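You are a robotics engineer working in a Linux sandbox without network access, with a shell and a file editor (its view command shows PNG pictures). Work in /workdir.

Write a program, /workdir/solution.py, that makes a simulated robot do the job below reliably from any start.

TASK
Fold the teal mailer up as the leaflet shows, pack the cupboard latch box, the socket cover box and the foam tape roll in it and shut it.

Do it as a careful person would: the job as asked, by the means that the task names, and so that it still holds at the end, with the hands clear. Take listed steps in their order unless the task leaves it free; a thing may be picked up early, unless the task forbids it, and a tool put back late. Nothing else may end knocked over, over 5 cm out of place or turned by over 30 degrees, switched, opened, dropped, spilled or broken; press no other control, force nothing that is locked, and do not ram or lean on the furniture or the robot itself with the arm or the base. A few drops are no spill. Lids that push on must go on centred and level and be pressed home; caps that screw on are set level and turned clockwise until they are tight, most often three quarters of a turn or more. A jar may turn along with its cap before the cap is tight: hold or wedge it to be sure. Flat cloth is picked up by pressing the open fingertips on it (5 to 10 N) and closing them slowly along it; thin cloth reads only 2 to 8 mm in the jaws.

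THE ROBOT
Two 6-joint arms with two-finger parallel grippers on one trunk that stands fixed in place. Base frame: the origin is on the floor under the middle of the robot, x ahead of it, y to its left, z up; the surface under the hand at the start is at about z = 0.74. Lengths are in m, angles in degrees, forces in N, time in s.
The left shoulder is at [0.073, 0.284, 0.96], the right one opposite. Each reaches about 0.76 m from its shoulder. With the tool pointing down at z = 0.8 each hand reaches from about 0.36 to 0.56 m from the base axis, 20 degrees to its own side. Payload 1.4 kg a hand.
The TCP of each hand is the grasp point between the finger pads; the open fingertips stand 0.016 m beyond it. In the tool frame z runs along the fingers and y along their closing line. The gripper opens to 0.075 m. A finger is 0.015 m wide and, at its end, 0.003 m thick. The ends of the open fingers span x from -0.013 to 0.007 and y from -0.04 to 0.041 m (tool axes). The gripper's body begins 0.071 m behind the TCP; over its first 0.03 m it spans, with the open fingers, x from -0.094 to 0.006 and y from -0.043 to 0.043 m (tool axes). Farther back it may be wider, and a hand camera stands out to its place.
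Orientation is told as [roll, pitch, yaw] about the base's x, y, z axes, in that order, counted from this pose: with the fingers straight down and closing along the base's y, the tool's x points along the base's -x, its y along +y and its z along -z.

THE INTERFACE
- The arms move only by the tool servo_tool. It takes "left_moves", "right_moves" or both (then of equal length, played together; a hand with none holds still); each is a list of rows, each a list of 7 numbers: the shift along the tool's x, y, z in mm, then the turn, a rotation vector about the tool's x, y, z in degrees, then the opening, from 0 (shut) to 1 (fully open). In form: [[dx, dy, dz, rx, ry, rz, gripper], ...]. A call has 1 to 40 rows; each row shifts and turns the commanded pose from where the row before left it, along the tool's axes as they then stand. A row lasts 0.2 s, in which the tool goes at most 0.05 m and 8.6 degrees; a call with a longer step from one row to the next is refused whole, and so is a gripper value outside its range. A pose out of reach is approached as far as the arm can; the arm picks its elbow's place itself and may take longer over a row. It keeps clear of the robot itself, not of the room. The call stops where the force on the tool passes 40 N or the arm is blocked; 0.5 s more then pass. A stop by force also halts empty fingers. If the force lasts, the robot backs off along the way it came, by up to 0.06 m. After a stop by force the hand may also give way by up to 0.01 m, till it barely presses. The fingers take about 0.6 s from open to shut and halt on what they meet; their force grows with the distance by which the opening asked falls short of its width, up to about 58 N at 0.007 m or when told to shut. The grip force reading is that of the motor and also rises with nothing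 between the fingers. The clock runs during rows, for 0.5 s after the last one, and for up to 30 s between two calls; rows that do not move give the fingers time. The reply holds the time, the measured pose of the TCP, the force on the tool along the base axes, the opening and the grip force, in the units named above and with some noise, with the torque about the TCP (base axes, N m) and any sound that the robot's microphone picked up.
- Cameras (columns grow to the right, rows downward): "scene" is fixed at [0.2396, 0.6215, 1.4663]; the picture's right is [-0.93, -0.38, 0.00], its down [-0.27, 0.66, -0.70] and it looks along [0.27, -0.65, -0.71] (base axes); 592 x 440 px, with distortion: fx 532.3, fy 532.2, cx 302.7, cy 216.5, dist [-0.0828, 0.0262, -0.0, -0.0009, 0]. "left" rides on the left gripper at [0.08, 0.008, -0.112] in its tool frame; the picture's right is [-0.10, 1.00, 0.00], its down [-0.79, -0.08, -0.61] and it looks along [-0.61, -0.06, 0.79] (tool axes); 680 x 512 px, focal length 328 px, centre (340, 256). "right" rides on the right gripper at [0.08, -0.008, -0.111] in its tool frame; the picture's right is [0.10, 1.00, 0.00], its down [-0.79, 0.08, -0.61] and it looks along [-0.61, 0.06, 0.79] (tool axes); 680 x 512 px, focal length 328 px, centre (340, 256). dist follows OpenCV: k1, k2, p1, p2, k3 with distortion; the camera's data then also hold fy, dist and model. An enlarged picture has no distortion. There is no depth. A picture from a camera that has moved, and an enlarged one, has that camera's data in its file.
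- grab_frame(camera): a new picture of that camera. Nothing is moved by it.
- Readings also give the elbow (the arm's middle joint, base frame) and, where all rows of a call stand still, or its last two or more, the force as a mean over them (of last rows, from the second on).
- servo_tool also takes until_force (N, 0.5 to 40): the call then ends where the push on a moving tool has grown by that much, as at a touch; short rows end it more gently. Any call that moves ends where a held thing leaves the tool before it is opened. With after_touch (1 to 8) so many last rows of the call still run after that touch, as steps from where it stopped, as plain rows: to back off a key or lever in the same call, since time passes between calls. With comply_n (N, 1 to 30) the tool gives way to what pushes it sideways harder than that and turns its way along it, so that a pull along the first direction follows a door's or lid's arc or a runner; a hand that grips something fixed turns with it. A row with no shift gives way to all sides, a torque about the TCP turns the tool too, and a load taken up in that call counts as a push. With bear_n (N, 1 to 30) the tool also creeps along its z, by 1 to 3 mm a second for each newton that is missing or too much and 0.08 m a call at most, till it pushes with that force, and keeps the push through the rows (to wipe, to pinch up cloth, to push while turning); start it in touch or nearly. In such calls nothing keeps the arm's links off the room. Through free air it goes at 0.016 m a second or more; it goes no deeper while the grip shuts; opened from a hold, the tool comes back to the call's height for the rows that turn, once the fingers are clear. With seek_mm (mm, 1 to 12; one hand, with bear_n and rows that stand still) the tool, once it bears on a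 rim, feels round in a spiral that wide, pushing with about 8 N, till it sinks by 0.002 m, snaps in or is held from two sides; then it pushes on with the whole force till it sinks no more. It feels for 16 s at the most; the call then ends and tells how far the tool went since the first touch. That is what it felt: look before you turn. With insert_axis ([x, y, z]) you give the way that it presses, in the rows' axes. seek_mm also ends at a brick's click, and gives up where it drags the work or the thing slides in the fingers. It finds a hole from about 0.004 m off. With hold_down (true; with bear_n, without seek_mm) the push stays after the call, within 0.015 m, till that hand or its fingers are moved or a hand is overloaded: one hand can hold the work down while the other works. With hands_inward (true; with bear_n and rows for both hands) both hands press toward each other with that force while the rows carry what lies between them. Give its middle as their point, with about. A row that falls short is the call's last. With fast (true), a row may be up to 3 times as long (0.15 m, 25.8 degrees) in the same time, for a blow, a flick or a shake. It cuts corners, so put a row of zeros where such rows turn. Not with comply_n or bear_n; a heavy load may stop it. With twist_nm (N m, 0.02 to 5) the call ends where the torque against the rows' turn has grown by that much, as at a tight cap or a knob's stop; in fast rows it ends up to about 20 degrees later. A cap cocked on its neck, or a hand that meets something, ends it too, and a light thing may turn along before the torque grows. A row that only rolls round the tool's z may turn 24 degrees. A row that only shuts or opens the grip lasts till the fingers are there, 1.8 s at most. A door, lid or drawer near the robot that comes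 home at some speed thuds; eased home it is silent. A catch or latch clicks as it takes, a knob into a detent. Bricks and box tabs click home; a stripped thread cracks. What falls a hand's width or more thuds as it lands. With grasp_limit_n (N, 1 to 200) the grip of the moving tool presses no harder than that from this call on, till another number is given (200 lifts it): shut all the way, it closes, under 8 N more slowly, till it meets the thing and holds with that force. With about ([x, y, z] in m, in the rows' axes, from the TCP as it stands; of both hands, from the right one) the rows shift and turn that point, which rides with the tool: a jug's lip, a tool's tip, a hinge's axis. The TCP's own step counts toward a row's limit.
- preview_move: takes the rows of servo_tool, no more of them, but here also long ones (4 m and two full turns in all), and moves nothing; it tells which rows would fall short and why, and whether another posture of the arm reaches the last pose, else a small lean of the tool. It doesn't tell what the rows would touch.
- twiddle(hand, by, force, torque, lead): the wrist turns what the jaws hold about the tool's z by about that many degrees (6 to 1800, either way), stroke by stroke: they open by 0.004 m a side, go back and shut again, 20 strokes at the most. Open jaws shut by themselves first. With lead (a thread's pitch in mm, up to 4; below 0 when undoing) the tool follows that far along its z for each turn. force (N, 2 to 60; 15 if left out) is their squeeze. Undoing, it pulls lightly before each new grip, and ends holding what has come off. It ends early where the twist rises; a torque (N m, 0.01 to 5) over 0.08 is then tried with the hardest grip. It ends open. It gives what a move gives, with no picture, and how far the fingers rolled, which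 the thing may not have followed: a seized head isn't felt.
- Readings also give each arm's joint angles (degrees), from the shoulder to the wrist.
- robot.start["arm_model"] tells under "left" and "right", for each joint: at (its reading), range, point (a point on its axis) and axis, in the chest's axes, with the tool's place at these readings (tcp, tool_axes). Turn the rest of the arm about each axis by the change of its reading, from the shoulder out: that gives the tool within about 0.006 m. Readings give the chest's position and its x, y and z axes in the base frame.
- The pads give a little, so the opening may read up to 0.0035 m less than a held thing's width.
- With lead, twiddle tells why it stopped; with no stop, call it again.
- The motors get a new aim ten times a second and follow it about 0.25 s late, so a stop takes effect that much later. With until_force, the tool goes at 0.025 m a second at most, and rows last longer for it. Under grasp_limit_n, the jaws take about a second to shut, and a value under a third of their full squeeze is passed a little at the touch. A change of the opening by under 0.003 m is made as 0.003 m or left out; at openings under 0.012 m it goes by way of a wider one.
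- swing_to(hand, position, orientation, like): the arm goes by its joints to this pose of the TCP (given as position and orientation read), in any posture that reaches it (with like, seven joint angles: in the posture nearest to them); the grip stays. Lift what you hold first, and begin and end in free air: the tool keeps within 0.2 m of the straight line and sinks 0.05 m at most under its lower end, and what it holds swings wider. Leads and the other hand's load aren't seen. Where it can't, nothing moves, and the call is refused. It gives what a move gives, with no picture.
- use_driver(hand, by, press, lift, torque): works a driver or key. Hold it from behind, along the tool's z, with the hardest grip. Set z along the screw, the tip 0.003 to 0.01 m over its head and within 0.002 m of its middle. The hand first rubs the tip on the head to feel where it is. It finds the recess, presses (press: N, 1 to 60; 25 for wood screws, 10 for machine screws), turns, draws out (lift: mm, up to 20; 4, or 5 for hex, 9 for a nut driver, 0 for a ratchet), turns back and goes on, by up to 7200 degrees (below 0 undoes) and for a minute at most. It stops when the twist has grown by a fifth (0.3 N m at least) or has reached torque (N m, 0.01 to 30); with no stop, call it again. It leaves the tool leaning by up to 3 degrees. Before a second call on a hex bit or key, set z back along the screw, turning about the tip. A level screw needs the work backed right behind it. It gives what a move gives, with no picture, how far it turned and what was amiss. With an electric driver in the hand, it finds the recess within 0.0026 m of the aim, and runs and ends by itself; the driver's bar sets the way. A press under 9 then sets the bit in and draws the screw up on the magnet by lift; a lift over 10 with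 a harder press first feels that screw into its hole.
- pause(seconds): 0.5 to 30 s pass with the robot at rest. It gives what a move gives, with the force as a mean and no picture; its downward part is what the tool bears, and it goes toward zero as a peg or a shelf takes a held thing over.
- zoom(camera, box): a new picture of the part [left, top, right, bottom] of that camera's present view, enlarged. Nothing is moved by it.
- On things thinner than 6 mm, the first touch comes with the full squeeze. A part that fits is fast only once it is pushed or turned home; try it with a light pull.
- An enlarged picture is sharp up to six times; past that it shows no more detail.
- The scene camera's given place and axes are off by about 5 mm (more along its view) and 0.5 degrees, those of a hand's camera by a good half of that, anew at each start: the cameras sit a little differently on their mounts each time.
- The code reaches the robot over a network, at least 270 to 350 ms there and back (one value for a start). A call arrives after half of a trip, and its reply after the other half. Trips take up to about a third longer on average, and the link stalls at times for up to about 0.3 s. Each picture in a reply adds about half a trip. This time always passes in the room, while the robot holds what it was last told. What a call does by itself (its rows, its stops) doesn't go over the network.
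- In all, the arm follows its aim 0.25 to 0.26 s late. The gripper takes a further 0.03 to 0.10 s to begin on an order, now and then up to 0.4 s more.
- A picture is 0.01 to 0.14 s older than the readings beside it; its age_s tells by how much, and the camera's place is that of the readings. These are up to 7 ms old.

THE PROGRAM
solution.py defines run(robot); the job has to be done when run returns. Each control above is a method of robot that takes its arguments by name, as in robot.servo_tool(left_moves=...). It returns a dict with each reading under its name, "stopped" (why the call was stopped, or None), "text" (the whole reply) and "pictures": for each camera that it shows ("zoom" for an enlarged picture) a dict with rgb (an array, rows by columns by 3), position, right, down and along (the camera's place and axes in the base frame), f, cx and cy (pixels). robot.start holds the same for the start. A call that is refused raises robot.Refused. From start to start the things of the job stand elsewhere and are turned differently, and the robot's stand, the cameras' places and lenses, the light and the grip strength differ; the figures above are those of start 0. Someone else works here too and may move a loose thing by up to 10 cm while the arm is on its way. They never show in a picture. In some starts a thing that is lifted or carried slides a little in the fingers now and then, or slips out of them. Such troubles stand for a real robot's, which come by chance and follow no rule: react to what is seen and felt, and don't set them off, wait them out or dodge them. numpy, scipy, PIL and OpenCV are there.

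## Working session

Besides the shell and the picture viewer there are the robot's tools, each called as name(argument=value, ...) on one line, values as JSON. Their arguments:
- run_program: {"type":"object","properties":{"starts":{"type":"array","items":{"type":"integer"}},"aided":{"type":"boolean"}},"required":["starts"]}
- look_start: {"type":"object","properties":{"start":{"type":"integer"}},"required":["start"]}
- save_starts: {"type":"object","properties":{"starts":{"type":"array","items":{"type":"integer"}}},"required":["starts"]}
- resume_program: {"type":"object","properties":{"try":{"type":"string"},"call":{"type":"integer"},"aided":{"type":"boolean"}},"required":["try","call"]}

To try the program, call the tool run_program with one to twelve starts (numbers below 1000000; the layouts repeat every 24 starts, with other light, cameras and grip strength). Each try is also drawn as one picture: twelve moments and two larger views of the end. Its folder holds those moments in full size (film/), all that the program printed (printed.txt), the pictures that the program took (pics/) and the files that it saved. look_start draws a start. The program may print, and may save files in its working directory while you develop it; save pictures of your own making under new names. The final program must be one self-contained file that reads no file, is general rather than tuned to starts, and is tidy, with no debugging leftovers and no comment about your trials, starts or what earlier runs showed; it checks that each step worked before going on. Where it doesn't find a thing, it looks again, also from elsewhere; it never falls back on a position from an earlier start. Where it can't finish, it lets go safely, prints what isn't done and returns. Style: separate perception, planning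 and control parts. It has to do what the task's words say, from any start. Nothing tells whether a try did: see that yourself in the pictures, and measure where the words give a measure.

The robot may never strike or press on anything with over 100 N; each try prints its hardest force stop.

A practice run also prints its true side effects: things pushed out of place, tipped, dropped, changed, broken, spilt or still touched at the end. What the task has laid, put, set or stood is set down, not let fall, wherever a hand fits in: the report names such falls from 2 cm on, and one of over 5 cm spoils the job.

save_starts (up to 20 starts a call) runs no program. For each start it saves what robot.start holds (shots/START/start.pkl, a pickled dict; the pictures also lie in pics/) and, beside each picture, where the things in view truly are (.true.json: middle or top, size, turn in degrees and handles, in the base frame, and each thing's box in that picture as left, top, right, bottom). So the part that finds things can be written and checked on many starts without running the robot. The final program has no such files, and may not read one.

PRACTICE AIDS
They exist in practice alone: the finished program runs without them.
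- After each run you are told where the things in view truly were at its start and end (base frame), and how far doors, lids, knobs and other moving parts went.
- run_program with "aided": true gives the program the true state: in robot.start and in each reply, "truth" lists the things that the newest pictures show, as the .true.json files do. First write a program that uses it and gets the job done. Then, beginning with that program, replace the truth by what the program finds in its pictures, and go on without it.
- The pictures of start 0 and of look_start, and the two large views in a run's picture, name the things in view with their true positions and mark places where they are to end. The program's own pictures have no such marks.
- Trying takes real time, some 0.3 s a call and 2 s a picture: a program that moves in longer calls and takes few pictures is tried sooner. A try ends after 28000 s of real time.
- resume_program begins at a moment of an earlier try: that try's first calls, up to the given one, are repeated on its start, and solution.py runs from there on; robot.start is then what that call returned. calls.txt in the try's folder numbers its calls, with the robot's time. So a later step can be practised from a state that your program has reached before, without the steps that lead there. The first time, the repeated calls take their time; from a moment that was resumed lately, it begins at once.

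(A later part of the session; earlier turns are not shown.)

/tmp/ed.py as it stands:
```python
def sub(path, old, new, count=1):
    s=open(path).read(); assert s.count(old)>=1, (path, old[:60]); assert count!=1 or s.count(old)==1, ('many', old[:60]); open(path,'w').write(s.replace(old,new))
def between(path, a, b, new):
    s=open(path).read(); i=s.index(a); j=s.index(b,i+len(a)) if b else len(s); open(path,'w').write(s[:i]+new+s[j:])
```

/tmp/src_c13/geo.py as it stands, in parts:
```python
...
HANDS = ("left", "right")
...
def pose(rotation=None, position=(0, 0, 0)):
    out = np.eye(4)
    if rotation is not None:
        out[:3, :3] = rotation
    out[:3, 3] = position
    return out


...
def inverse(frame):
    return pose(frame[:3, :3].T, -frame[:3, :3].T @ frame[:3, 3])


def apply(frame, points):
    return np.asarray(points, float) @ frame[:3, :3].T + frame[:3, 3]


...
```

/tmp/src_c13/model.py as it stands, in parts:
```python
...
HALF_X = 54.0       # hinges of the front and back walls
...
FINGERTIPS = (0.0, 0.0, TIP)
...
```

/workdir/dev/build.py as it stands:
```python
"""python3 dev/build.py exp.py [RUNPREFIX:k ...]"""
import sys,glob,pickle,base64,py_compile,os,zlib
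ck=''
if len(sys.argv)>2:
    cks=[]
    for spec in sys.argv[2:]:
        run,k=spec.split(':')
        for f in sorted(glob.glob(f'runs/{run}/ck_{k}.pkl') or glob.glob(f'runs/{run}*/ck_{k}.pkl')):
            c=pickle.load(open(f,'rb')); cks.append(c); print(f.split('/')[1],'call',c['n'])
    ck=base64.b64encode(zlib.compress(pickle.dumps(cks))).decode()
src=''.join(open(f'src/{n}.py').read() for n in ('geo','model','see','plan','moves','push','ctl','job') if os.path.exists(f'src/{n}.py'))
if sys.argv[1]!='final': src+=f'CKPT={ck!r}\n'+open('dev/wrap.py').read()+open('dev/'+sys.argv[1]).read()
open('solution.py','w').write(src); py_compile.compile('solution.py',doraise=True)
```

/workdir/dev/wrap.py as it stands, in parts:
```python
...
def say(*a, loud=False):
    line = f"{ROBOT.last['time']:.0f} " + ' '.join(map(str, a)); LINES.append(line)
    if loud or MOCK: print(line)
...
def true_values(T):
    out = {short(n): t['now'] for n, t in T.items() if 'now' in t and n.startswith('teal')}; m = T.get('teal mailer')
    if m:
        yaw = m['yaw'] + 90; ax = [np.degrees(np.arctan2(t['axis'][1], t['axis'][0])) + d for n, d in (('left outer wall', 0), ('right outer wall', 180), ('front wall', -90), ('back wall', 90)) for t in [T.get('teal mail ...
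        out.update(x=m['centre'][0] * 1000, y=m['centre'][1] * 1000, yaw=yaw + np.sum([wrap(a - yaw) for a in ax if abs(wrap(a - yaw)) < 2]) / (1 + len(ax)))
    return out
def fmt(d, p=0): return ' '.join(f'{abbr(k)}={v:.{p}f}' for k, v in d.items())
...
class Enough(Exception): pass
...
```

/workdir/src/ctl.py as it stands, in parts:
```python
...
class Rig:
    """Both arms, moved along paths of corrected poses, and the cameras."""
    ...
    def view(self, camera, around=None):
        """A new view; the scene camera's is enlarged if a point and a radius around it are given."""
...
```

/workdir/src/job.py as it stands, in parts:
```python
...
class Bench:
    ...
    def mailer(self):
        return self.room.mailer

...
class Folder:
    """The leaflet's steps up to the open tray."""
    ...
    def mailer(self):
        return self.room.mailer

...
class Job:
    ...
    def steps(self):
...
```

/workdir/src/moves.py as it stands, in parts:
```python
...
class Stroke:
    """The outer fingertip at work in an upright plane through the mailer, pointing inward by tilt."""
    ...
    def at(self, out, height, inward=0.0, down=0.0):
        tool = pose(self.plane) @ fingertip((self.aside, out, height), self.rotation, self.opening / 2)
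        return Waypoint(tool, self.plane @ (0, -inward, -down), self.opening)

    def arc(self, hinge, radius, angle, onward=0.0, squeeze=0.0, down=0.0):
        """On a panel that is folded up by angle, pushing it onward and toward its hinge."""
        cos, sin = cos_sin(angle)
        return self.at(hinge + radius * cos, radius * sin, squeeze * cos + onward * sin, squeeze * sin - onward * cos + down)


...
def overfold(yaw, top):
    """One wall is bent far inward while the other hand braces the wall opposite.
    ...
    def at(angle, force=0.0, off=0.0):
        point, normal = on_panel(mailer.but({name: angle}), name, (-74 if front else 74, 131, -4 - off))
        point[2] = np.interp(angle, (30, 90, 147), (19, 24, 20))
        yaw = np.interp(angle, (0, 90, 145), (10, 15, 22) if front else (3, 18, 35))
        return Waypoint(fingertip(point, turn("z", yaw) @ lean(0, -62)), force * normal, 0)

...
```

View /workdir/runs/070_start44/film.png

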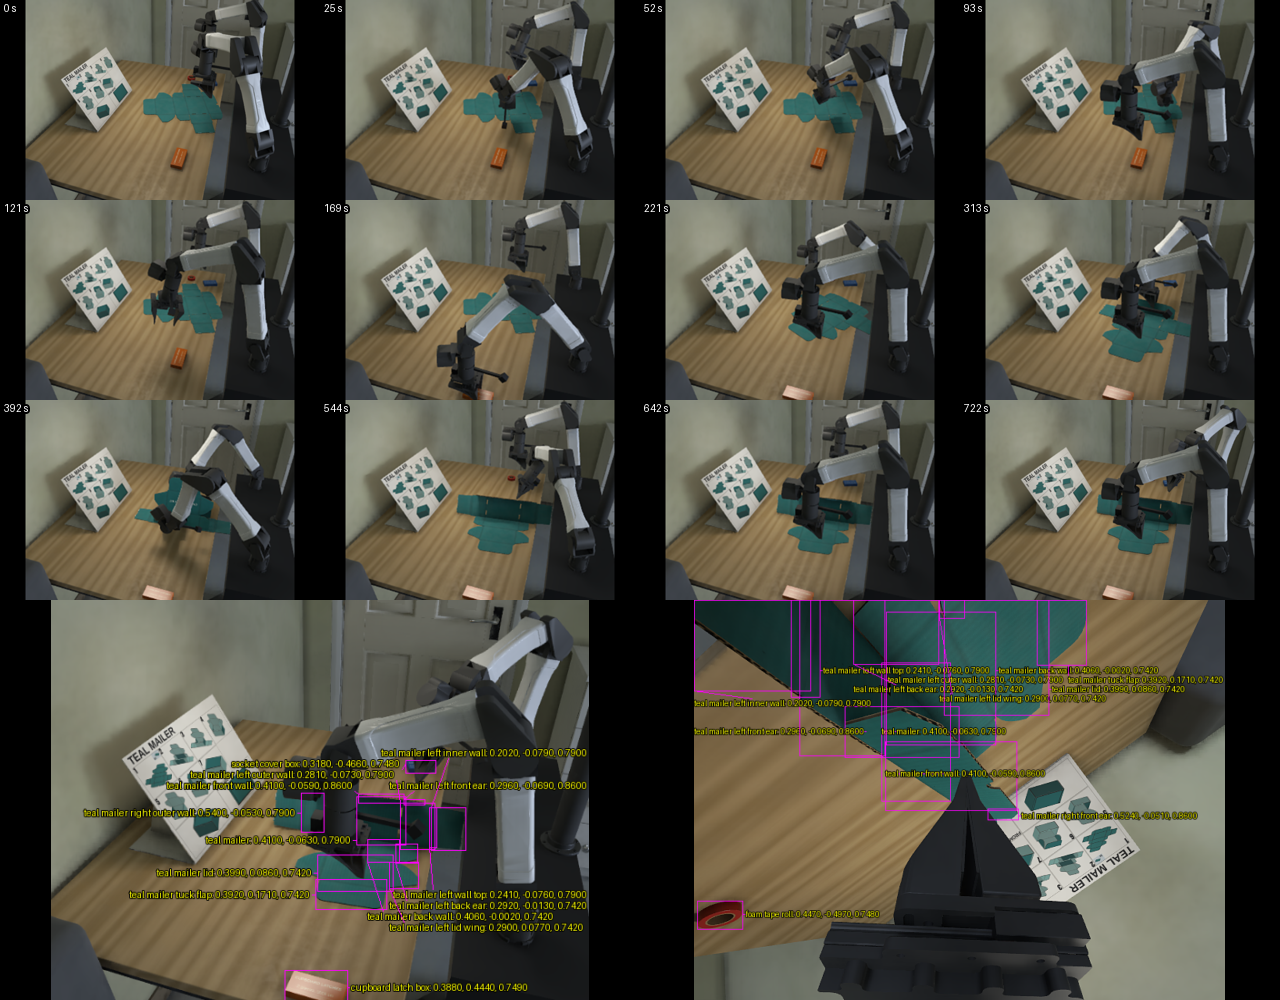

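```bash
cd /workdir && cat > dev/e3.py <<'E'
_send = Rig.send
def send(self, rows, **k):
    _send(self, rows, **k)
    ROBOT.fresh = {}; self.view('scene', (apply(self.room.mailer.place, (20, 0, 60)), 330)); T = ROBOT.fresh; I = inverse(self.room.mailer.place)
    say('n', ROBOT.n, list(rows), 'base', T.get('teal mailer', {}).get('centre'), fmt({k: v for k, v in true_values(T).items() if k in ('front', 'back', 'lid')}), [apply(I @ self[h].tool, FINGERTIPS).round() for h in HANDS], loud=True)
    if ROBOT.n > 268: raise Enough()
Rig.send = send
def run(robot):
    steps(robot, 6)
E
python3 dev/build.py e3.py 070_start44:6
```

```text
070_start44 call 245
```

resume_program(try="070_start44", call=245, aided=true)

```text
start 44: the program ran to its end; ended at 469 s after 28 calls; force stops 0; side effects: kit mailer flap is still touched; kit mailer is still touched; picture: runs/071_start44/film.png
truly, at the start (base frame, m): teal mailer middle [0.362, -0.197, 0.741], turned -69.0 degrees; cupboard latch box middle [0.358, 0.239, 0.749], turned -91.0 degrees; teal mailer inside top [0.365, -0.196, 0.743], turned -69.0 degrees; socket cover box middle [0.318, -0.466, 0.748], turned -160.0 degrees; foam tape roll middle [0.447, -0.497, 0.748], turned -101.0 degrees; teal mailer left inner wall middle [0.288, -0.002, 0.741], turned to 0.0 degrees (shut 90.0, open 0.0); teal mailer left wall top middle [0.302, -0.038, 0.741], turned to 0.0 degrees (shut 90.0, open 0.0); teal mailer left outer wall middle [0.316, -0.076, 0.741], turned to -0.0 degrees (shut 90.0, open 0.0); teal mailer right front ear middle [0.319, -0.335, 0.741], turned to -0.0 degrees (shut 90.0, open 0.0); teal mailer left front ear middle [0.238, -0.122, 0.741], turned to -0.0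 degrees (shut 90.0, open 0.0); teal mailer right wall top middle [0.422, -0.356, 0.741], turned to 0.0 degrees (shut 90.0, open 0.0); teal mailer left back ear middle [0.405, -0.059, 0.741], turned to 0.0 degrees (shut 90.0, open 0.0); teal mailer right inner wall middle [0.436, -0.393, 0.741], turned to 0.0 degrees (shut 90.0, open 0.0); teal mailer right outer wall middle [0.408, -0.319, 0.741], turned to -0.0 degrees (shut 90.0, open 0.0); teal mailer front wall middle [0.277, -0.229, 0.741], turned to -0.0 degrees (shut 90.0, open 0.0); teal mailer left lid wing middle [0.49, -0.032, 0.741], turned to 0.0 degrees (shut 90.0, open 0.0)
truly, at the end (base frame, m): teal mailer middle [0.414, -0.089, 0.77], turned 5.0 degrees; cupboard latch box middle [0.388, 0.444, 0.749], turned 178.0 degrees; teal mailer inside top [0.413, -0.085, 0.77], turned 5.0 degrees; foam tape roll middle [0.447, -0.497, 0.748], turned -101.0 degrees; teal mailer front wall middle [0.419, -0.128, 0.829], turned to 78.4 degrees (shut 90.0, open 0.0); teal mailer tuck flap middle [0.399, 0.114, 0.89], turned to 0.3 degrees (shut 90.0, open 0.0); teal mailer left front ear middle [0.306, -0.139, 0.831], turned to -0.6 degrees (shut 90.0, open 0.0); teal mailer left outer wall middle [0.284, -0.101, 0.774], turned to -0.2 degrees (shut 90.0, open 0.0); teal mailer lid middle [0.403, 0.052, 0.831], turned to 1.6 degrees (shut 90.0, open 0.0); teal mailer left lid wing middle [0.294, 0.041, 0.834], turned to 0.3 degrees (shut 90.0, open 0.0); teal mailer back wall middle [0.407, -0.013, 0.771], turned to 67.8 degrees (shut 90.0, open 0.0); teal mailer right front ear middle [0.532, -0.118, 0.825], turned to -0.6 degrees (shut 90.0, open 0.0); teal mailer left wall top middle [0.245, -0.104,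 0.775], turned to -0.1 degrees (shut 90.0, open 0.0); teal mailer right outer wall middle [0.543, -0.077, 0.767], turned to 0.1 degrees (shut 90.0, open 0.0); teal mailer left back ear middle [0.294, -0.025, 0.773], turned to 0.3 degrees (shut 90.0, open 0.0); teal mailer right lid wing middle [0.511, 0.061, 0.828], turned to 0.0 degrees (shut 90.0, open 0.0)
truly, parts that move: teal mailer left inner wall turns from 90 (shut) to 0 (open) degrees: 0 at the start, 0 to 0 on the way, 0 at the end; teal mailer left wall top turns from 90 (shut) to 0 (open) degrees: 0 at the start, -0.1 to 0 on the way, -0.1 at the end; teal mailer left outer wall turns from 90 (shut) to 0 (open) degrees: -0 at the start, -0.2 to -0 on the way, -0.2 at the end; teal mailer right front ear turns from 90 (shut) to 0 (open) degrees: -0 at the start, -0.6 to 0.1 on the way, -0.6 at the end; teal mailer left front ear turns from 90 (shut) to 0 (open) degrees: -0 at the start, -0.6 to -0 on the way, -0.6 at the end; teal mailer right wall top turns from 90 (shut) to 0 (open) degrees: 0 at the start, 0 to 0 on the way, -0 at the end; teal mailer left back ear turns from 90 (shut) to 0 (open) degrees: 0 at the start, 0 to 0.4 on the way, 0.3 at the end; teal mailer right inner wall turns from 90 (shut) to 0 (open) degrees: 0 at the start, 0 to 0 on the way, 0 at the end
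420 n 248 ['left'] base [0.406, -0.032, 0.741] front=73 lid=-1 back=60 [array([153.,   8.,  64.]), array([-22.,  16.,   3.])]
425 n 251 ['right'] base [0.406, -0.032, 0.741] lid=-1 front=73 back=60 [array([153.,   9.,  63.]), array([-53.,  35., 111.])]
429 n 254 ['right'] base [0.406, -0.032, 0.741] lid=-1 front=73 back=60 [array([153.,   9.,  64.]), array([-149.,   10.,   66.])]
432 n 257 ['left', 'right'] base [0.406, -0.032, 0.741] lid=-1 front=73 back=60 [array([106.,   9.,  48.]), array([-105.,   12.,   45.])]
436 n 260 ['left', 'right'] base [0.404, -0.036, 0.741] back=120 front=135 lid=-1 [array([20., 11., 45.]), array([-17.,  11.,  47.])]
442 n 263 ['left', 'right'] base [0.407, -0.057, 0.754] back=67 front=83 lid=0 [array([25., 20., -4.]), array([-81.,  10.,  30.])]
456 n 267 ['left', 'right'] base [0.419, -0.092, 0.768] lid=0 front=78 back=62 [array([104.,   9.,  47.]), array([-103.,   10.,   49.])]
468 n 273 ['left'] base [0.414, -0.089, 0.77] front=78 lid=2 back=68 [array([158.,  50., 152.]), array([-103.,   10.,   49.])]
468 FAILED in 6
```

```bash
cd /workdir && python3 - <<'E'
exec(open('/tmp/ed.py').read())
between('src/moves.py','def overfold(yaw, top):','def wall_pinches','''def overfold(yaw, top):
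    """One wall is bent far inward while the other hand braces the wall opposite, ever lower so as to give it room.

    Each part is the path of this hand and of the other: way in, both walls inward, this one alone, way out.
    """
    this, steep, that = Stroke(yaw, -10, 70), Stroke(yaw, -10, 63), Stroke(-yaw, -10, 70)
    return [[[tip.at(105, 45)] for tip in (this, that)],
            [[tip.arc(HALF_X, 58, angle, min(3.5, 0.07 * (angle - 60))) for angle in (70, 85, 100, 115, 128)] for tip in (this, that)],
            [[this.arc(HALF_X, 58, angle, 3, down=(angle - 128) / 2) for angle in (131, 134, 136)]
             + [steep.arc(HALF_X, 58, angle, 2, down=8 + (angle - 140) / 6) for angle in (140, 152, top)],
             [that.arc(HALF_X, radius, angle, 2.5) for radius, angle in ((52, 116), (44, 100), (36, 86), (32, 78))]],
            [[this.arc(HALF_X, 58, 130, 1)] + [this.arc(HALF_X, 58, angle) for angle in (110, 90, 70)] + [this.at(105, 45)],
             [that.arc(HALF_X, 32, 70), that.arc(HALF_X, 44, 60)] + [that.arc(HALF_X, 58, 60)] * 2 + [that.at(105, 45)]]]


''')
E
cat > dev/e3.py <<'E'
OFF = 4
_send = Rig.send
def send(self, rows, **k):
    n = len(next(iter(rows.values())))
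    for first in (range(0, n, 5) if len(rows) == 2 and n > 13 and any(np.any(self[h].push) for h in HANDS) and SPLIT else [None]):
        _send(self, rows if first is None else {h: r[first:first + 5] for h, r in rows.items()}, **k)
        if len(rows) < 2: continue
        ROBOT.fresh = {}; self.view('scene', (apply(self.room.mailer.place, (20, 0, 60)), 330)); T = ROBOT.fresh; I = inverse(self.room.mailer.place)
        c = T.get('teal mailer', {}).get('centre'); say('base', c and apply(I, 1000 * np.array(c)).round(), fmt({k: v for k, v in true_values(T).items() if k in ('front', 'back', 'lid')}), *[apply(I @ self[h].tool, FINGERTIPS).round()[::2] for h in HANDS], loud=True)
Rig.send = send
SPLIT = False
_set = Folder.set_wall
def set_wall(self, wall, hand, yaw):
    self.room.mailer = self.mailer.at(self.mailer.place @ pose(np.eye(3), (OFF if wall == 'back' else -OFF - 3, 0, 0))); _set(self, wall, hand, yaw)
Folder.set_wall = set_wall
def run(robot):
    steps(robot, 6)
E
python3 dev/build.py e3.py 070_start44:6
```

```text
070_start44 call 245
```

resume_program(try="070_start44", call=245, aided=true)

```text
start 44: the program ran to its end; ended at 490 s after 43 calls; force stops 0; side effects: none; picture: runs/072_start44/film.png
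truly, at the start (base frame, m): teal mailer middle [0.362, -0.197, 0.741], turned -69.0 degrees; cupboard latch box middle [0.358, 0.239, 0.749], turned -91.0 degrees; teal mailer inside top [0.365, -0.196, 0.743], turned -69.0 degrees; socket cover box middle [0.318, -0.466, 0.748], turned -160.0 degrees; foam tape roll middle [0.447, -0.497, 0.748], turned -101.0 degrees; teal mailer left inner wall middle [0.288, -0.002, 0.741], turned to 0.0 degrees (shut 90.0, open 0.0); teal mailer left wall top middle [0.302, -0.038, 0.741], turned to 0.0 degrees (shut 90.0, open 0.0); teal mailer left outer wall middle [0.316, -0.076, 0.741], turned to -0.0 degrees (shut 90.0, open 0.0); teal mailer right front ear middle [0.319, -0.335, 0.741], turned to -0.0 degrees (shut 90.0, open 0.0); teal mailer left front ear middle [0.238, -0.122, 0.741], turned to -0.0 degrees (shut 90.0, open 0.0); teal mailer right wall top middle [0.422, -0.356, 0.741], turned to 0.0 degrees (shut 90.0, open 0.0); teal mailer left back ear middle [0.405, -0.059, 0.741], turned to 0.0 degrees (shut 90.0, open 0.0); teal mailer right inner wall middle [0.436, -0.393, 0.741], turned to 0.0 degrees (shut 90.0, open 0.0); teal mailer right outer wall middle [0.408, -0.319, 0.741], turned to -0.0 degrees (shut 90.0, open 0.0); teal mailer front wall middle [0.277, -0.229, 0.741], turned to -0.0 degrees (shut 90.0, open 0.0); teal mailer left lid wing middle [0.49, -0.032, 0.741], turned to 0.0 degrees (shut 90.0, open 0.0)
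truly, at the end (base frame, m): teal mailer middle [0.405, -0.028, 0.741], turned 1.0 degrees; cupboard latch box middle [0.388, 0.444, 0.749], turned 178.0 degrees; teal mailer back wall middle [0.404, 0.031, 0.778], turned to 82.0 degrees (shut 90.0, open 0.0); teal mailer lid middle [0.404, 0.043, 0.866], turned to -0.1 degrees (shut 90.0, open 0.0); teal mailer front wall middle [0.406, -0.084, 0.778], turned to 87.3 degrees (shut 90.0, open 0.0); teal mailer left lid wing middle [0.295, 0.041, 0.865], turned to 0.0 degrees (shut 90.0, open 0.0); teal mailer left back ear middle [0.29, 0.029, 0.776], turned to -1.0 degrees (shut 90.0, open 0.0); teal mailer right lid wing middle [0.513, 0.045, 0.865], turned to 0.0 degrees (shut 90.0, open 0.0); teal mailer tuck flap middle [0.404, 0.056, 0.95], turned to -1.1 degrees (shut 90.0, open 0.0); teal mailer right back ear middle [0.518, 0.033, 0.776], turned to -1.0 degrees (shut 90.0, open 0.0); teal mailer left front ear middle [0.293, -0.09, 0.776], turned to -9.8 degrees (shut 90.0, open 0.0); teal mailer right front ear middle [0.52, -0.086, 0.776], turned to -9.8 degrees (shut 90.0, open 0.0); teal mailer left outer wall middle [0.275, -0.03, 0.742], turned to 0.0 degrees (shut 90.0, open 0.0); teal mailer right outer wall middle [0.535, -0.026, 0.742], turned to 0.1 degrees (shut 90.0, open 0.0); teal mailer left wall top middle [0.236, -0.031, 0.742], turned to -0.2 degrees (shut 90.0, open 0.0); teal mailer right wall top middle [0.575, -0.025, 0.742], turned to -0.1 degrees (shut 90.0, open 0.0)
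truly, parts that move: teal mailer left inner wall turns from 90 (shut) to 0 (open) degrees: 0 at the start, 0 to 0 on the way, 0 at the end; teal mailer left wall top turns from 90 (shut) to 0 (open) degrees: 0 at the start, -0.2 to 0 on the way, -0.2 at the end; teal mailer left outer wall turns from 90 (shut) to 0 (open) degrees: -0 at the start, -0 to 0.4 on the way, 0 at the end; teal mailer right front ear turns from 90 (shut) to 0 (open) degrees: -0 at the start, -23.5 to 0.1 on the way, -9.8 at the end; teal mailer left front ear turns from 90 (shut) to 0 (open) degrees: -0 at the start, -23.5 to -0 on the way, -9.8 at the end; teal mailer right wall top turns from 90 (shut) to 0 (open) degrees: 0 at the start, -0.1 to 0 on the way, -0.1 at the end; teal mailer left back ear turns from 90 (shut) to 0 (open) degrees: 0 at the start, -11.2 to 0.4 on the way, -1 at the end; teal mailer right inner wall turns from 90 (shut) to 0 (open) degrees: 0 at the start, 0 to 0 on the way, 0 at the end
430 base [-6. -0.  1.] front=73 lid=-1 back=60 [106.  48.] [-104.   44.]
434 base [-5. -0.  1.] back=121 front=134 lid=-1 [20. 46.] [-18.  46.]
439 base [-11.  -1.   1.] back=141 front=107 lid=-2 [ 7. 23.] [-54.  39.]
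453 base [-13.   1.   1.] front=78 back=82 lid=-1 [104.  46.] [-103.   48.]
458 base [7. 3. 1.] back=82 front=78 lid=-1 [106.  48.] [-103.   48.]
462 base [5. 2. 1.] front=128 back=132 lid=-1 [17. 45.] [-16.  46.]
467 base [12. -0.  1.] front=143 back=107 lid=-0 [55. 39.] [-2. 31.]
481 base [18.  2.  1.] back=82 lid=-0 front=87 [104.  45.] [-102.   49.]
490 DONE
```

```bash
cd /workdir && python3 - <<'E'
exec(open('/tmp/ed.py').read())
sub('src/moves.py','''[that.arc(HALF_X, radius, angle, 2.5) for radius, angle in ((52, 116), (44, 100), (36, 86), (32, 78))]],''','''[that.arc(HALF_X, *brace) for brace in ((52, 116, 2.5), (44, 100, 2), (36, 86, 2), (32, 78, 1.5), (32, 70, 0))]],''')
E
sed -i 's/^OFF = 4/OFF = 6/' dev/e3.py; python3 dev/build.py e3.py 070_start44:6
```

```text
070_start44 call 245
```

resume_program(try="070_start44", call=245, aided=true)

```text
start 44: the program ran to its end; ended at 489 s after 43 calls; force stops 0; side effects: none; picture: runs/073_start44/film.png
truly, at the start (base frame, m): teal mailer middle [0.362, -0.197, 0.741], turned -69.0 degrees; cupboard latch box middle [0.358, 0.239, 0.749], turned -91.0 degrees; teal mailer inside top [0.365, -0.196, 0.743], turned -69.0 degrees; socket cover box middle [0.318, -0.466, 0.748], turned -160.0 degrees; foam tape roll middle [0.447, -0.497, 0.748], turned -101.0 degrees; teal mailer left inner wall middle [0.288, -0.002, 0.741], turned to 0.0 degrees (shut 90.0, open 0.0); teal mailer left wall top middle [0.302, -0.038, 0.741], turned to 0.0 degrees (shut 90.0, open 0.0); teal mailer left outer wall middle [0.316, -0.076, 0.741], turned to -0.0 degrees (shut 90.0, open 0.0); teal mailer right front ear middle [0.319, -0.335, 0.741], turned to -0.0 degrees (shut 90.0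, open 0.0); teal mailer left front ear middle [0.238, -0.122, 0.741], turned to -0.0 degrees (shut 90.0, open 0.0); teal mailer right wall top middle [0.422, -0.356, 0.741], turned to 0.0 degrees (shut 90.0, open 0.0); teal mailer left back ear middle [0.405, -0.059, 0.741], turned to 0.0 degrees (shut 90.0, open 0.0); teal mailer right inner wall middle [0.436, -0.393, 0.741], turned to 0.0 degrees (shut 90.0, open 0.0); teal mailer right outer wall middle [0.408, -0.319, 0.741], turned to -0.0 degrees (shut 90.0, open 0.0); teal mailer front wall middle [0.277, -0.229, 0.741], turned to -0.0 degrees (shut 90.0, open 0.0); teal mailer left lid wing middle [0.49, -0.032, 0.741], turned to 0.0 degrees (shut 90.0, open 0.0)
truly, at the end (base frame, m): teal mailer middle [0.406, -0.026, 0.741], turned 1.0 degrees; cupboard latch box middle [0.388, 0.444, 0.749], turned 178.0 degrees; teal mailer back wall middle [0.404, 0.032, 0.778], turned to 83.7 degrees (shut 90.0, open 0.0); teal mailer lid middle [0.404, 0.042, 0.866], turned to -0.3 degrees (shut 90.0, open 0.0); teal mailer front wall middle [0.407, -0.083, 0.778], turned to 86.5 degrees (shut 90.0, open 0.0); teal mailer left lid wing middle [0.295, 0.039, 0.866], turned to 0.3 degrees (shut 90.0, open 0.0); teal mailer left back ear middle [0.29, 0.031, 0.776], turned to -4.8 degrees (shut 90.0, open 0.0); teal mailer right lid wing middle [0.513, 0.044, 0.866], turned to 0.0 degrees (shut 90.0, open 0.0); teal mailer right back ear middle [0.518, 0.036, 0.776], turned to -4.8 degrees (shut 90.0, open 0.0); teal mailer tuck flap middle [0.404, 0.052, 0.951], turned to -1.1 degrees (shut 90.0, open 0.0); teal mailer left front ear middle [0.293, -0.088, 0.776], turned to -7.8 degrees (shut 90.0, open 0.0);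 teal mailer right front ear middle [0.521, -0.083, 0.776], turned to -7.8 degrees (shut 90.0, open 0.0); teal mailer left outer wall middle [0.276, -0.029, 0.742], turned to 0.0 degrees (shut 90.0, open 0.0); teal mailer right outer wall middle [0.536, -0.024, 0.742], turned to 0.1 degrees (shut 90.0, open 0.0); teal mailer left wall top middle [0.236, -0.03, 0.742], turned to -0.2 degrees (shut 90.0, open 0.0); teal mailer right wall top middle [0.575, -0.023, 0.742], turned to -0.1 degrees (shut 90.0, open 0.0)
truly, parts that move: teal mailer left inner wall turns from 90 (shut) to 0 (open) degrees: 0 at the start, 0 to 0 on the way, 0 at the end; teal mailer left wall top turns from 90 (shut) to 0 (open) degrees: 0 at the start, -0.2 to 0 on the way, -0.2 at the end; teal mailer left outer wall turns from 90 (shut) to 0 (open) degrees: -0 at the start, -0 to 0.3 on the way, 0 at the end; teal mailer right front ear turns from 90 (shut) to 0 (open) degrees: -0 at the start, -20.1 to 0.1 on the way, -7.8 at the end; teal mailer left front ear turns from 90 (shut) to 0 (open) degrees: -0 at the start, -20.1 to -0 on the way, -7.8 at the end; teal mailer right wall top turns from 90 (shut) to 0 (open) degrees: 0 at the start, -0.1 to 0 on the way, -0.1 at the end; teal mailer left back ear turns from 90 (shut) to 0 (open) degrees: 0 at the start, -16.5 to 0.4 on the way, -4.8 at the end; teal mailer right inner wall turns from 90 (shut) to 0 (open) degrees: 0 at the start, 0 to 0 on the way, 0 at the end
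430 base [-8. -0.  1.] front=73 lid=-1 back=60 [106.  48.] [-105.   44.]
434 base [-5.  1.  1.] back=120 front=135 lid=-1 [20. 45.] [-18.  47.]
439 base [-11.  -1.   1.] back=141 front=95 lid=1 [ 7. 23.] [-63.  31.]
453 base [-12.   0.   1.] front=78 back=84 lid=-0 [104.  47.] [-104.   47.]
458 base [9. 2. 1.] back=84 front=78 lid=-0 [105.  49.] [-104.   50.]
462 base [6. 3. 1.] front=126 back=132 lid=-0 [17. 46.] [-16.  48.]
467 base [15.  0.  1.] front=142 back=99 lid=-0 [64. 32.] [-2. 29.]
481 base [19.  2.  1.] back=84 lid=-0 front=86 [104.  45.] [-102.   49.]
489 DONE
```

```bash
cd /workdir && cat src/push.py; sed -n '/== 3/,$p' runs/070_start28/log.txt | grep -v anchor | cut -c1-150 | head -50
```

```text
# ======================================================================= planning: pushing the flat blank
# Points of the table's plane are complex numbers here.

FRICTION_CENTRE, FRICTION_RADIUS = 57.0, 150.0
RUN_UP = 22.0
FROM_BLANK = cv2.distanceTransform(np.uint8(CHART < 0), cv2.DIST_L2, 3)
RIM = OUTLINE.points[OUTLINE.hinge == 0][::5] @ (1, 1j)


def spin(vectors, angle):
    return vectors * np.exp(1j * np.radians(angle))


def spatial(points, height=TABLE_Z):
    return np.stack(np.broadcast_arrays(np.real(points), np.imag(points), height), -1)


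def push_menu():
    """Pushes on the blank's edges: point, inward normal, and the pole and angle of the turn that follows."""
    spots = [(-126.5 + 1j * y, 1) for y in (30, 80)] + [(LID_END + 1j * y, -1) for y in (5, 42)]
    spots += [(x + 1j * y, -1j) for x, y in ((-90, 141), (85, 141), (2, 244), (188, 146), (260, 77.5))]
    spots += [(sign * x + 1j * y, -sign) for sign in (1, -1) for x, y in ((51, 185), (49, 224))]
    spots += [(np.conj(point), np.conj(normal)) for point, normal in spots]
    menu = []
    for point, normal in spots:
        for force in spin(normal, np.array([-18, 0, 18])):
            rate = (np.conj(point - FRICTION_CENTRE) * force).imag / FRICTION_RADIUS ** 2 + 1e-7
            pole = FRICTION_CENTRE + 1j * force / rate
            menu += [(point, normal, pole, np.degrees(np.sign(rate) * length / abs(point - pole)))
                     for length in (25, 50, 85, 130, 185) if length < 100 or abs(rate) > 0.003]
    point, normal, pole, angle = np.array(menu).T
    return point, normal, pole, angle.real


PUSH_POINT, PUSH_NORMAL, PUSH_POLE, PUSH_ANGLE = push_menu()


def off_sideways(centres, yaws, table):
    """Under 1 where the blank lies with its lid to one side so that the hands can raise its front wall."""
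    side, nearest = np.sign(wrap(yaws)), max(370, table.front + 65)
    return np.max([np.abs(wrap(yaws) * side - 88) / 14, np.abs(centres.imag * side + 20) / 65,
                   np.abs(2 * centres.real - nearest - 450) / (450 - nearest)], 0)


class PushPlanner:
    """The cheapest series of fingertip pushes that lays the blank sideways, by value iteration over its places."""

    ORIGIN, STEP, SHAPE = np.array([250, -260, -180]), np.array([20, 20, 7.5]), (17, 27, 48)

    def __init__(self, arms, table, items):
        self.arms, self.table, self.items, self.visited = arms, table, items, []
        x, y, yaws = (self.ORIGIN + self.STEP * np.indices(self.SHAPE).reshape(3, -1).T).T
        centres = x + 1j * y
        self.open_ground = (self.table.margin(plan_points(0)) > 15) & (plan_points(0)[..., 0] > STAND_FRONT + 68)
        for item in items:
            self.open_ground &= np.any(np.abs(apply(inverse(item.place), plan_points(0))) > item.size / 2 + 38, -1)
        self.risks = self.risk(centres, yaws, np.vstack([apply(item.place, item.hull) for item in items])[:, :2] @ (1, 1j))
        starts, ends, prices = [], [], []
        for first in range(0, len(yaws), 1000):
            rows, _, price, centre, yaw = self.outcomes(centres[first:first + 1000], yaws[first:first + 1000])
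            starts.append(rows + first)
            ends.append(self.cell(centre, yaw))
            prices.append(price)
        starts, ends, prices = map(np.concatenate, (starts, ends, prices))
        movable, firsts = np.unique(starts, return_index=True)
        arrived = (off_sideways(centres, yaws, table) < 1) & (self.risks < 1)
        self.values = np.where(arrived, 0, 30.0)
        for _ in range(16):
            values = np.full(len(yaws), 30.0)
            values[movable] = np.minimum(30, np.minimum.reduceat(prices + self.values[ends], firsts))
            self.values = gaussian_filter(np.where(arrived, 0, values).reshape(self.SHAPE), (0.45, 0.45, 0.7),
                                          mode=("nearest", "nearest", "wrap")).ravel()

    def risk(self, centres, yaws, obstacles):
        """The price, in pushes, of lying near the things, the leaflet or the table's edge."""
        local = spin(obstacles - centres[:, None], -yaws[:, None])
        things = chart_at(FROM_BLANK, local.real, local.imag).min(1)
        leaflet = self.table.leaflet_distance(spatial(centres[:, None] + spin(RIM, yaws[:, None]))).min(1)
        weight = (centres + spin(FRICTION_CENTRE, yaws)).real
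        return (np.maximum(0, 40 - things) ** 2 / 200 + np.maximum(0, 40 - leaflet) ** 2 / 120
                + np.maximum(0, max(self.table.front + 65, 300) - weight) ** 2 / 150 + np.maximum(0, 310 - centres.real) ** 2 / 800)

    def coordinates(self, centres, yaws):
        return (np.stack([centres.real, centres.imag, wrap(yaws)], -1) - self.ORIGIN) / self.STEP

    def cell(self, centres, yaws):
        indices = np.round(self.coordinates(centres, yaws)).astype(int).T
        return np.ravel_multi_index(indices, self.SHAPE, mode=("clip", "clip", "wrap"))

    def within_reach(self, hand, fingers, ways):
        """A fingertip that slides straight away from its shoulder digs into the table."""
        out = fingers - self.arms[hand].kinematics.points[0, :2] @ (1, 1j)
        return ((np.abs(np.abs(out) - 360) < 120) & ((ways * np.conj(out)).real < 0.8 * np.abs(out) * np.abs(ways))
                & self.open_ground[plan_cells(spatial(fingers))] & (fingers.imag * SIDES[hand] > -130))

    def outcomes(self, centres, yaws):
        """The possible pushes from these places: which place, which push, its price, and the place that it leads to."""
        run_ups = centres[:, None] + spin(PUSH_POINT - RUN_UP * PUSH_NORMAL, yaws[:, None])
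        near = [self.within_reach(hand, run_ups, spin(PUSH_NORMAL, yaws[:, None])) for hand in HANDS]
        rows, pushes = np.nonzero(near[0] | near[1])
        point, pole, angle = PUSH_POINT[pushes], PUSH_POLE[pushes], PUSH_ANGLE[pushes]
        poles = centres[rows] + spin(pole, yaws[rows])
        usable, price = [reach[rows, pushes] for reach in near], 1 + np.abs(angle) / 80
        for share in (1 / 3, 2 / 3, 1):
            yaw = yaws[rows] + share * angle
            centre, lever = poles - spin(pole, yaw), spin(point - pole, yaw)
            usable = [so_far & self.within_reach(hand, poles + lever, 1j * angle * lever) for hand, so_far in zip(HANDS, usable)]
            price = price + self.risks[self.cell(centre, yaw)] / 2
        price += np.maximum(0, np.maximum(np.abs(centre.imag) - 240, np.abs(centre.real - 410) - 150)) / 4
        keep = usable[0] | usable[1]
        return rows[keep], pushes[keep], price[keep], centre[keep], yaw[keep]

    def path(self, hand, place, push):
        """Waypoints in the base frame for one push, from over its run-up to over its end; None if out of reach."""
        point, normal = PUSH_POINT[push], PUSH_NORMAL[push]
        stages = [place @ about(spatial(PUSH_POLE[push], 0), "z", angle) for angle in np.linspace(0, PUSH_ANGLE[push], 7)]
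        spots = [(stages[0], RUN_UP, height) for height in (50, 8, 0)] + [(stage, 4, 0) for stage in stages]
        spots += [(stages[-1], 12, 0), (stages[-1], 12, 50)]
        for slant in (0, 45, -45, 90, -90):
            rotation = lean(np.degrees(np.angle(normal)) + 180 + slant)
            tools = [stage @ fingertip(spatial(point - off * normal, height), rotation) for stage, off, height in spots]
            swept = np.vstack([part for tool in tools for part in hand_parts(tool, 0)])
            if swept[:, 0].min() < STAND_FRONT + 8 or any(item.distance(swept) < 18 for item in self.items):
                continue
            postures = [posture_for(self.arms[hand], tools[index], 5) for index in (0, 2, 6, 9, 11)]
            if all(angles is not None for angles in postures) and np.ptp([angles[5] for angles in postures]) < 150:
                return [Waypoint(tool, (0, 0, -3 * (height == 0)), 0) for tool, (_, _, height) in zip(tools, spots)]
        return None

    def next_push(self, place):
        """Hand, waypoints and the blank's expected place; a push costs more the oftener the blank has been near there."""
        centre, yaw = place[:2, 3] @ (1, 1j), heading(place)
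        _, pushes, price, centres, yaws = self.outcomes(np.array([centre]), np.array([yaw]))
        price += 0.8 * sum(np.exp(-np.abs((centres - spot) / 35) ** 2 - (wrap(yaws - angle) / 8) ** 2) for spot, angle in self.visited)
        self.visited.append((centre, yaw))
        values = np.pad(self.values.reshape(self.SHAPE), ((0, 0), (0, 0), (0, 1)), mode="wrap")
        for choice in np.argsort(price + map_coordinates(values, self.coordinates(centres, yaws).T, order=1, mode="nearest")):
            way = spin(PUSH_NORMAL[pushes[choice]], yaw)
            finger = centre + spin(PUSH_POINT[pushes[choice]], yaw) - RUN_UP * way
            for hand in sorted(HANDS, key=lambda hand: -SIDES[hand] * finger.imag):
                path = self.within_reach(hand, finger, way) and self.path(hand, place, pushes[choice])
                if path:
                    return hand, path, on_table(centres[choice].real, centres[choice].imag, yaws[choice])
        raise Trouble("no edge of the blank is within reach")
224 == 3 lay the blank sideways
234 look#0 n169 l3 0.2s [485.  88. -61.] 
246 look#1 n175 r2 0.1s [488. 136. -81.] 
262 look#2 n183 l2 0.1s [498.  54. -61.] 
276 look#3 n191 r2 0.1s [494. 106. -81.] 
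292 look#4 n199 l2 0.1s [501.  22. -59.] 
308 look#5 n207 r2 0.1s [501.  95. -88.] 
324 look#6 n215 l2 0.1s [498.   9. -66.] 
342 look#7 n223 r2 0.1s [504. -15. -54.] 
355 look#8 n229 r2 0.1s [495.  35. -74.] 
368 look#9 n235 r2 0.1s [504. -11. -56.] 
386 look#10 n241 r2 0.1s [501.  61. -86.] 
399 look#11 n247 r2 0.1s [503.   9. -62.] 
413 look#12 n253 r2 0.1s [503.  59. -82.] 
427 look#13 n259 r2 0.1s [507.   6. -58.] 
442 look#14 n265 r2 0.1s [505.  79. -88.] 
459 look#15 n273 l2 0.1s [502. -34. -68.] 
478 look#16 n281 r2 0.1s [507. -62. -56.] 
492 look#17 n287 r2 0.1s [503.  11. -86.] 
508 look#18 n295 l2 0.1s [509. -69. -66.] 
526 look#19 n303 r2 0.1s [ 511. -113.  -49.] 
542 look#20 n309 r2 0.1s [499. -40. -79.] 
557 look#21 n315 r2 0.1s [504. -86. -61.] 
575 look#22 n321 r2 0.1s [507. -14. -91.] 
592 look#23 n329 l2 0.1s [501. -72. -68.]  ERR y=-4
610 look#24 n337 r2 0.1s [ 509. -109.  -49.] 
624 look#25 n343 r2 0.1s [500. -36. -81.] 
638 look#26 n349 r2 0.1s [ 507. -102.  -53.] 
653 look#27 n355 r2 0.1s [502. -29. -84.] 
669 look#28 n363 l2 0.1s [505. -88. -61.]  ERR y=-4
684 look#29 n371 r2 0.1s [502. -34. -82.] 
698 look#30 n377 r2 0.1s [ 508. -102.  -54.] 
698 TROUBLE 377 could not turn the blank
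712 look#31 n386 l3 0.2s [ 508. -101.  -54.] 
712 look#32 n389 l3 0.2s [ 508. -101.  -54.] 
730 look#33 n396 r2 0.1s [501. -28. -85.] 
746 look#34 n404 l2 0.1s [504. -86. -62.]  ERR y=-4
762 look#35 n412 r2 0.1s [504. -12. -91.] 
779 look#36 n420 l2 0.1s [501. -71. -68.]  ERR y=-4
795   ~ 426 stopped in row 19 (right hand): the force on the tool passed its limit at 40 N (the readings are from after the stop); the commanded pose 
795 TROUBLE 426 stopped in row 19 (right hand): the force on the tool passed its limit at 40 N
807 look#37 n436 l3 0.1s [505. -91. -57.] 
819 look#38 n442 r2 0.1s [500. -19. -87.] 
836 look#39 n451 l2 0.1s [497. -79. -64.]  ERR y=-5
855 look#40 n459 r2 0.1s [504. -99. -53.] 
869 look#41 n465 r2 0.1s [495. -50. -73.] 
884 look#42 n471 r2 0.1s [503. -96. -55.] 
898 look#43 n477 r2 0.1s [496. -45. -75.] 
914 look#44 n483 r2 0.1s [509. -97. -51.] 
929 look#45 n489 r2 0.1s [498. -24. -82.] 
```

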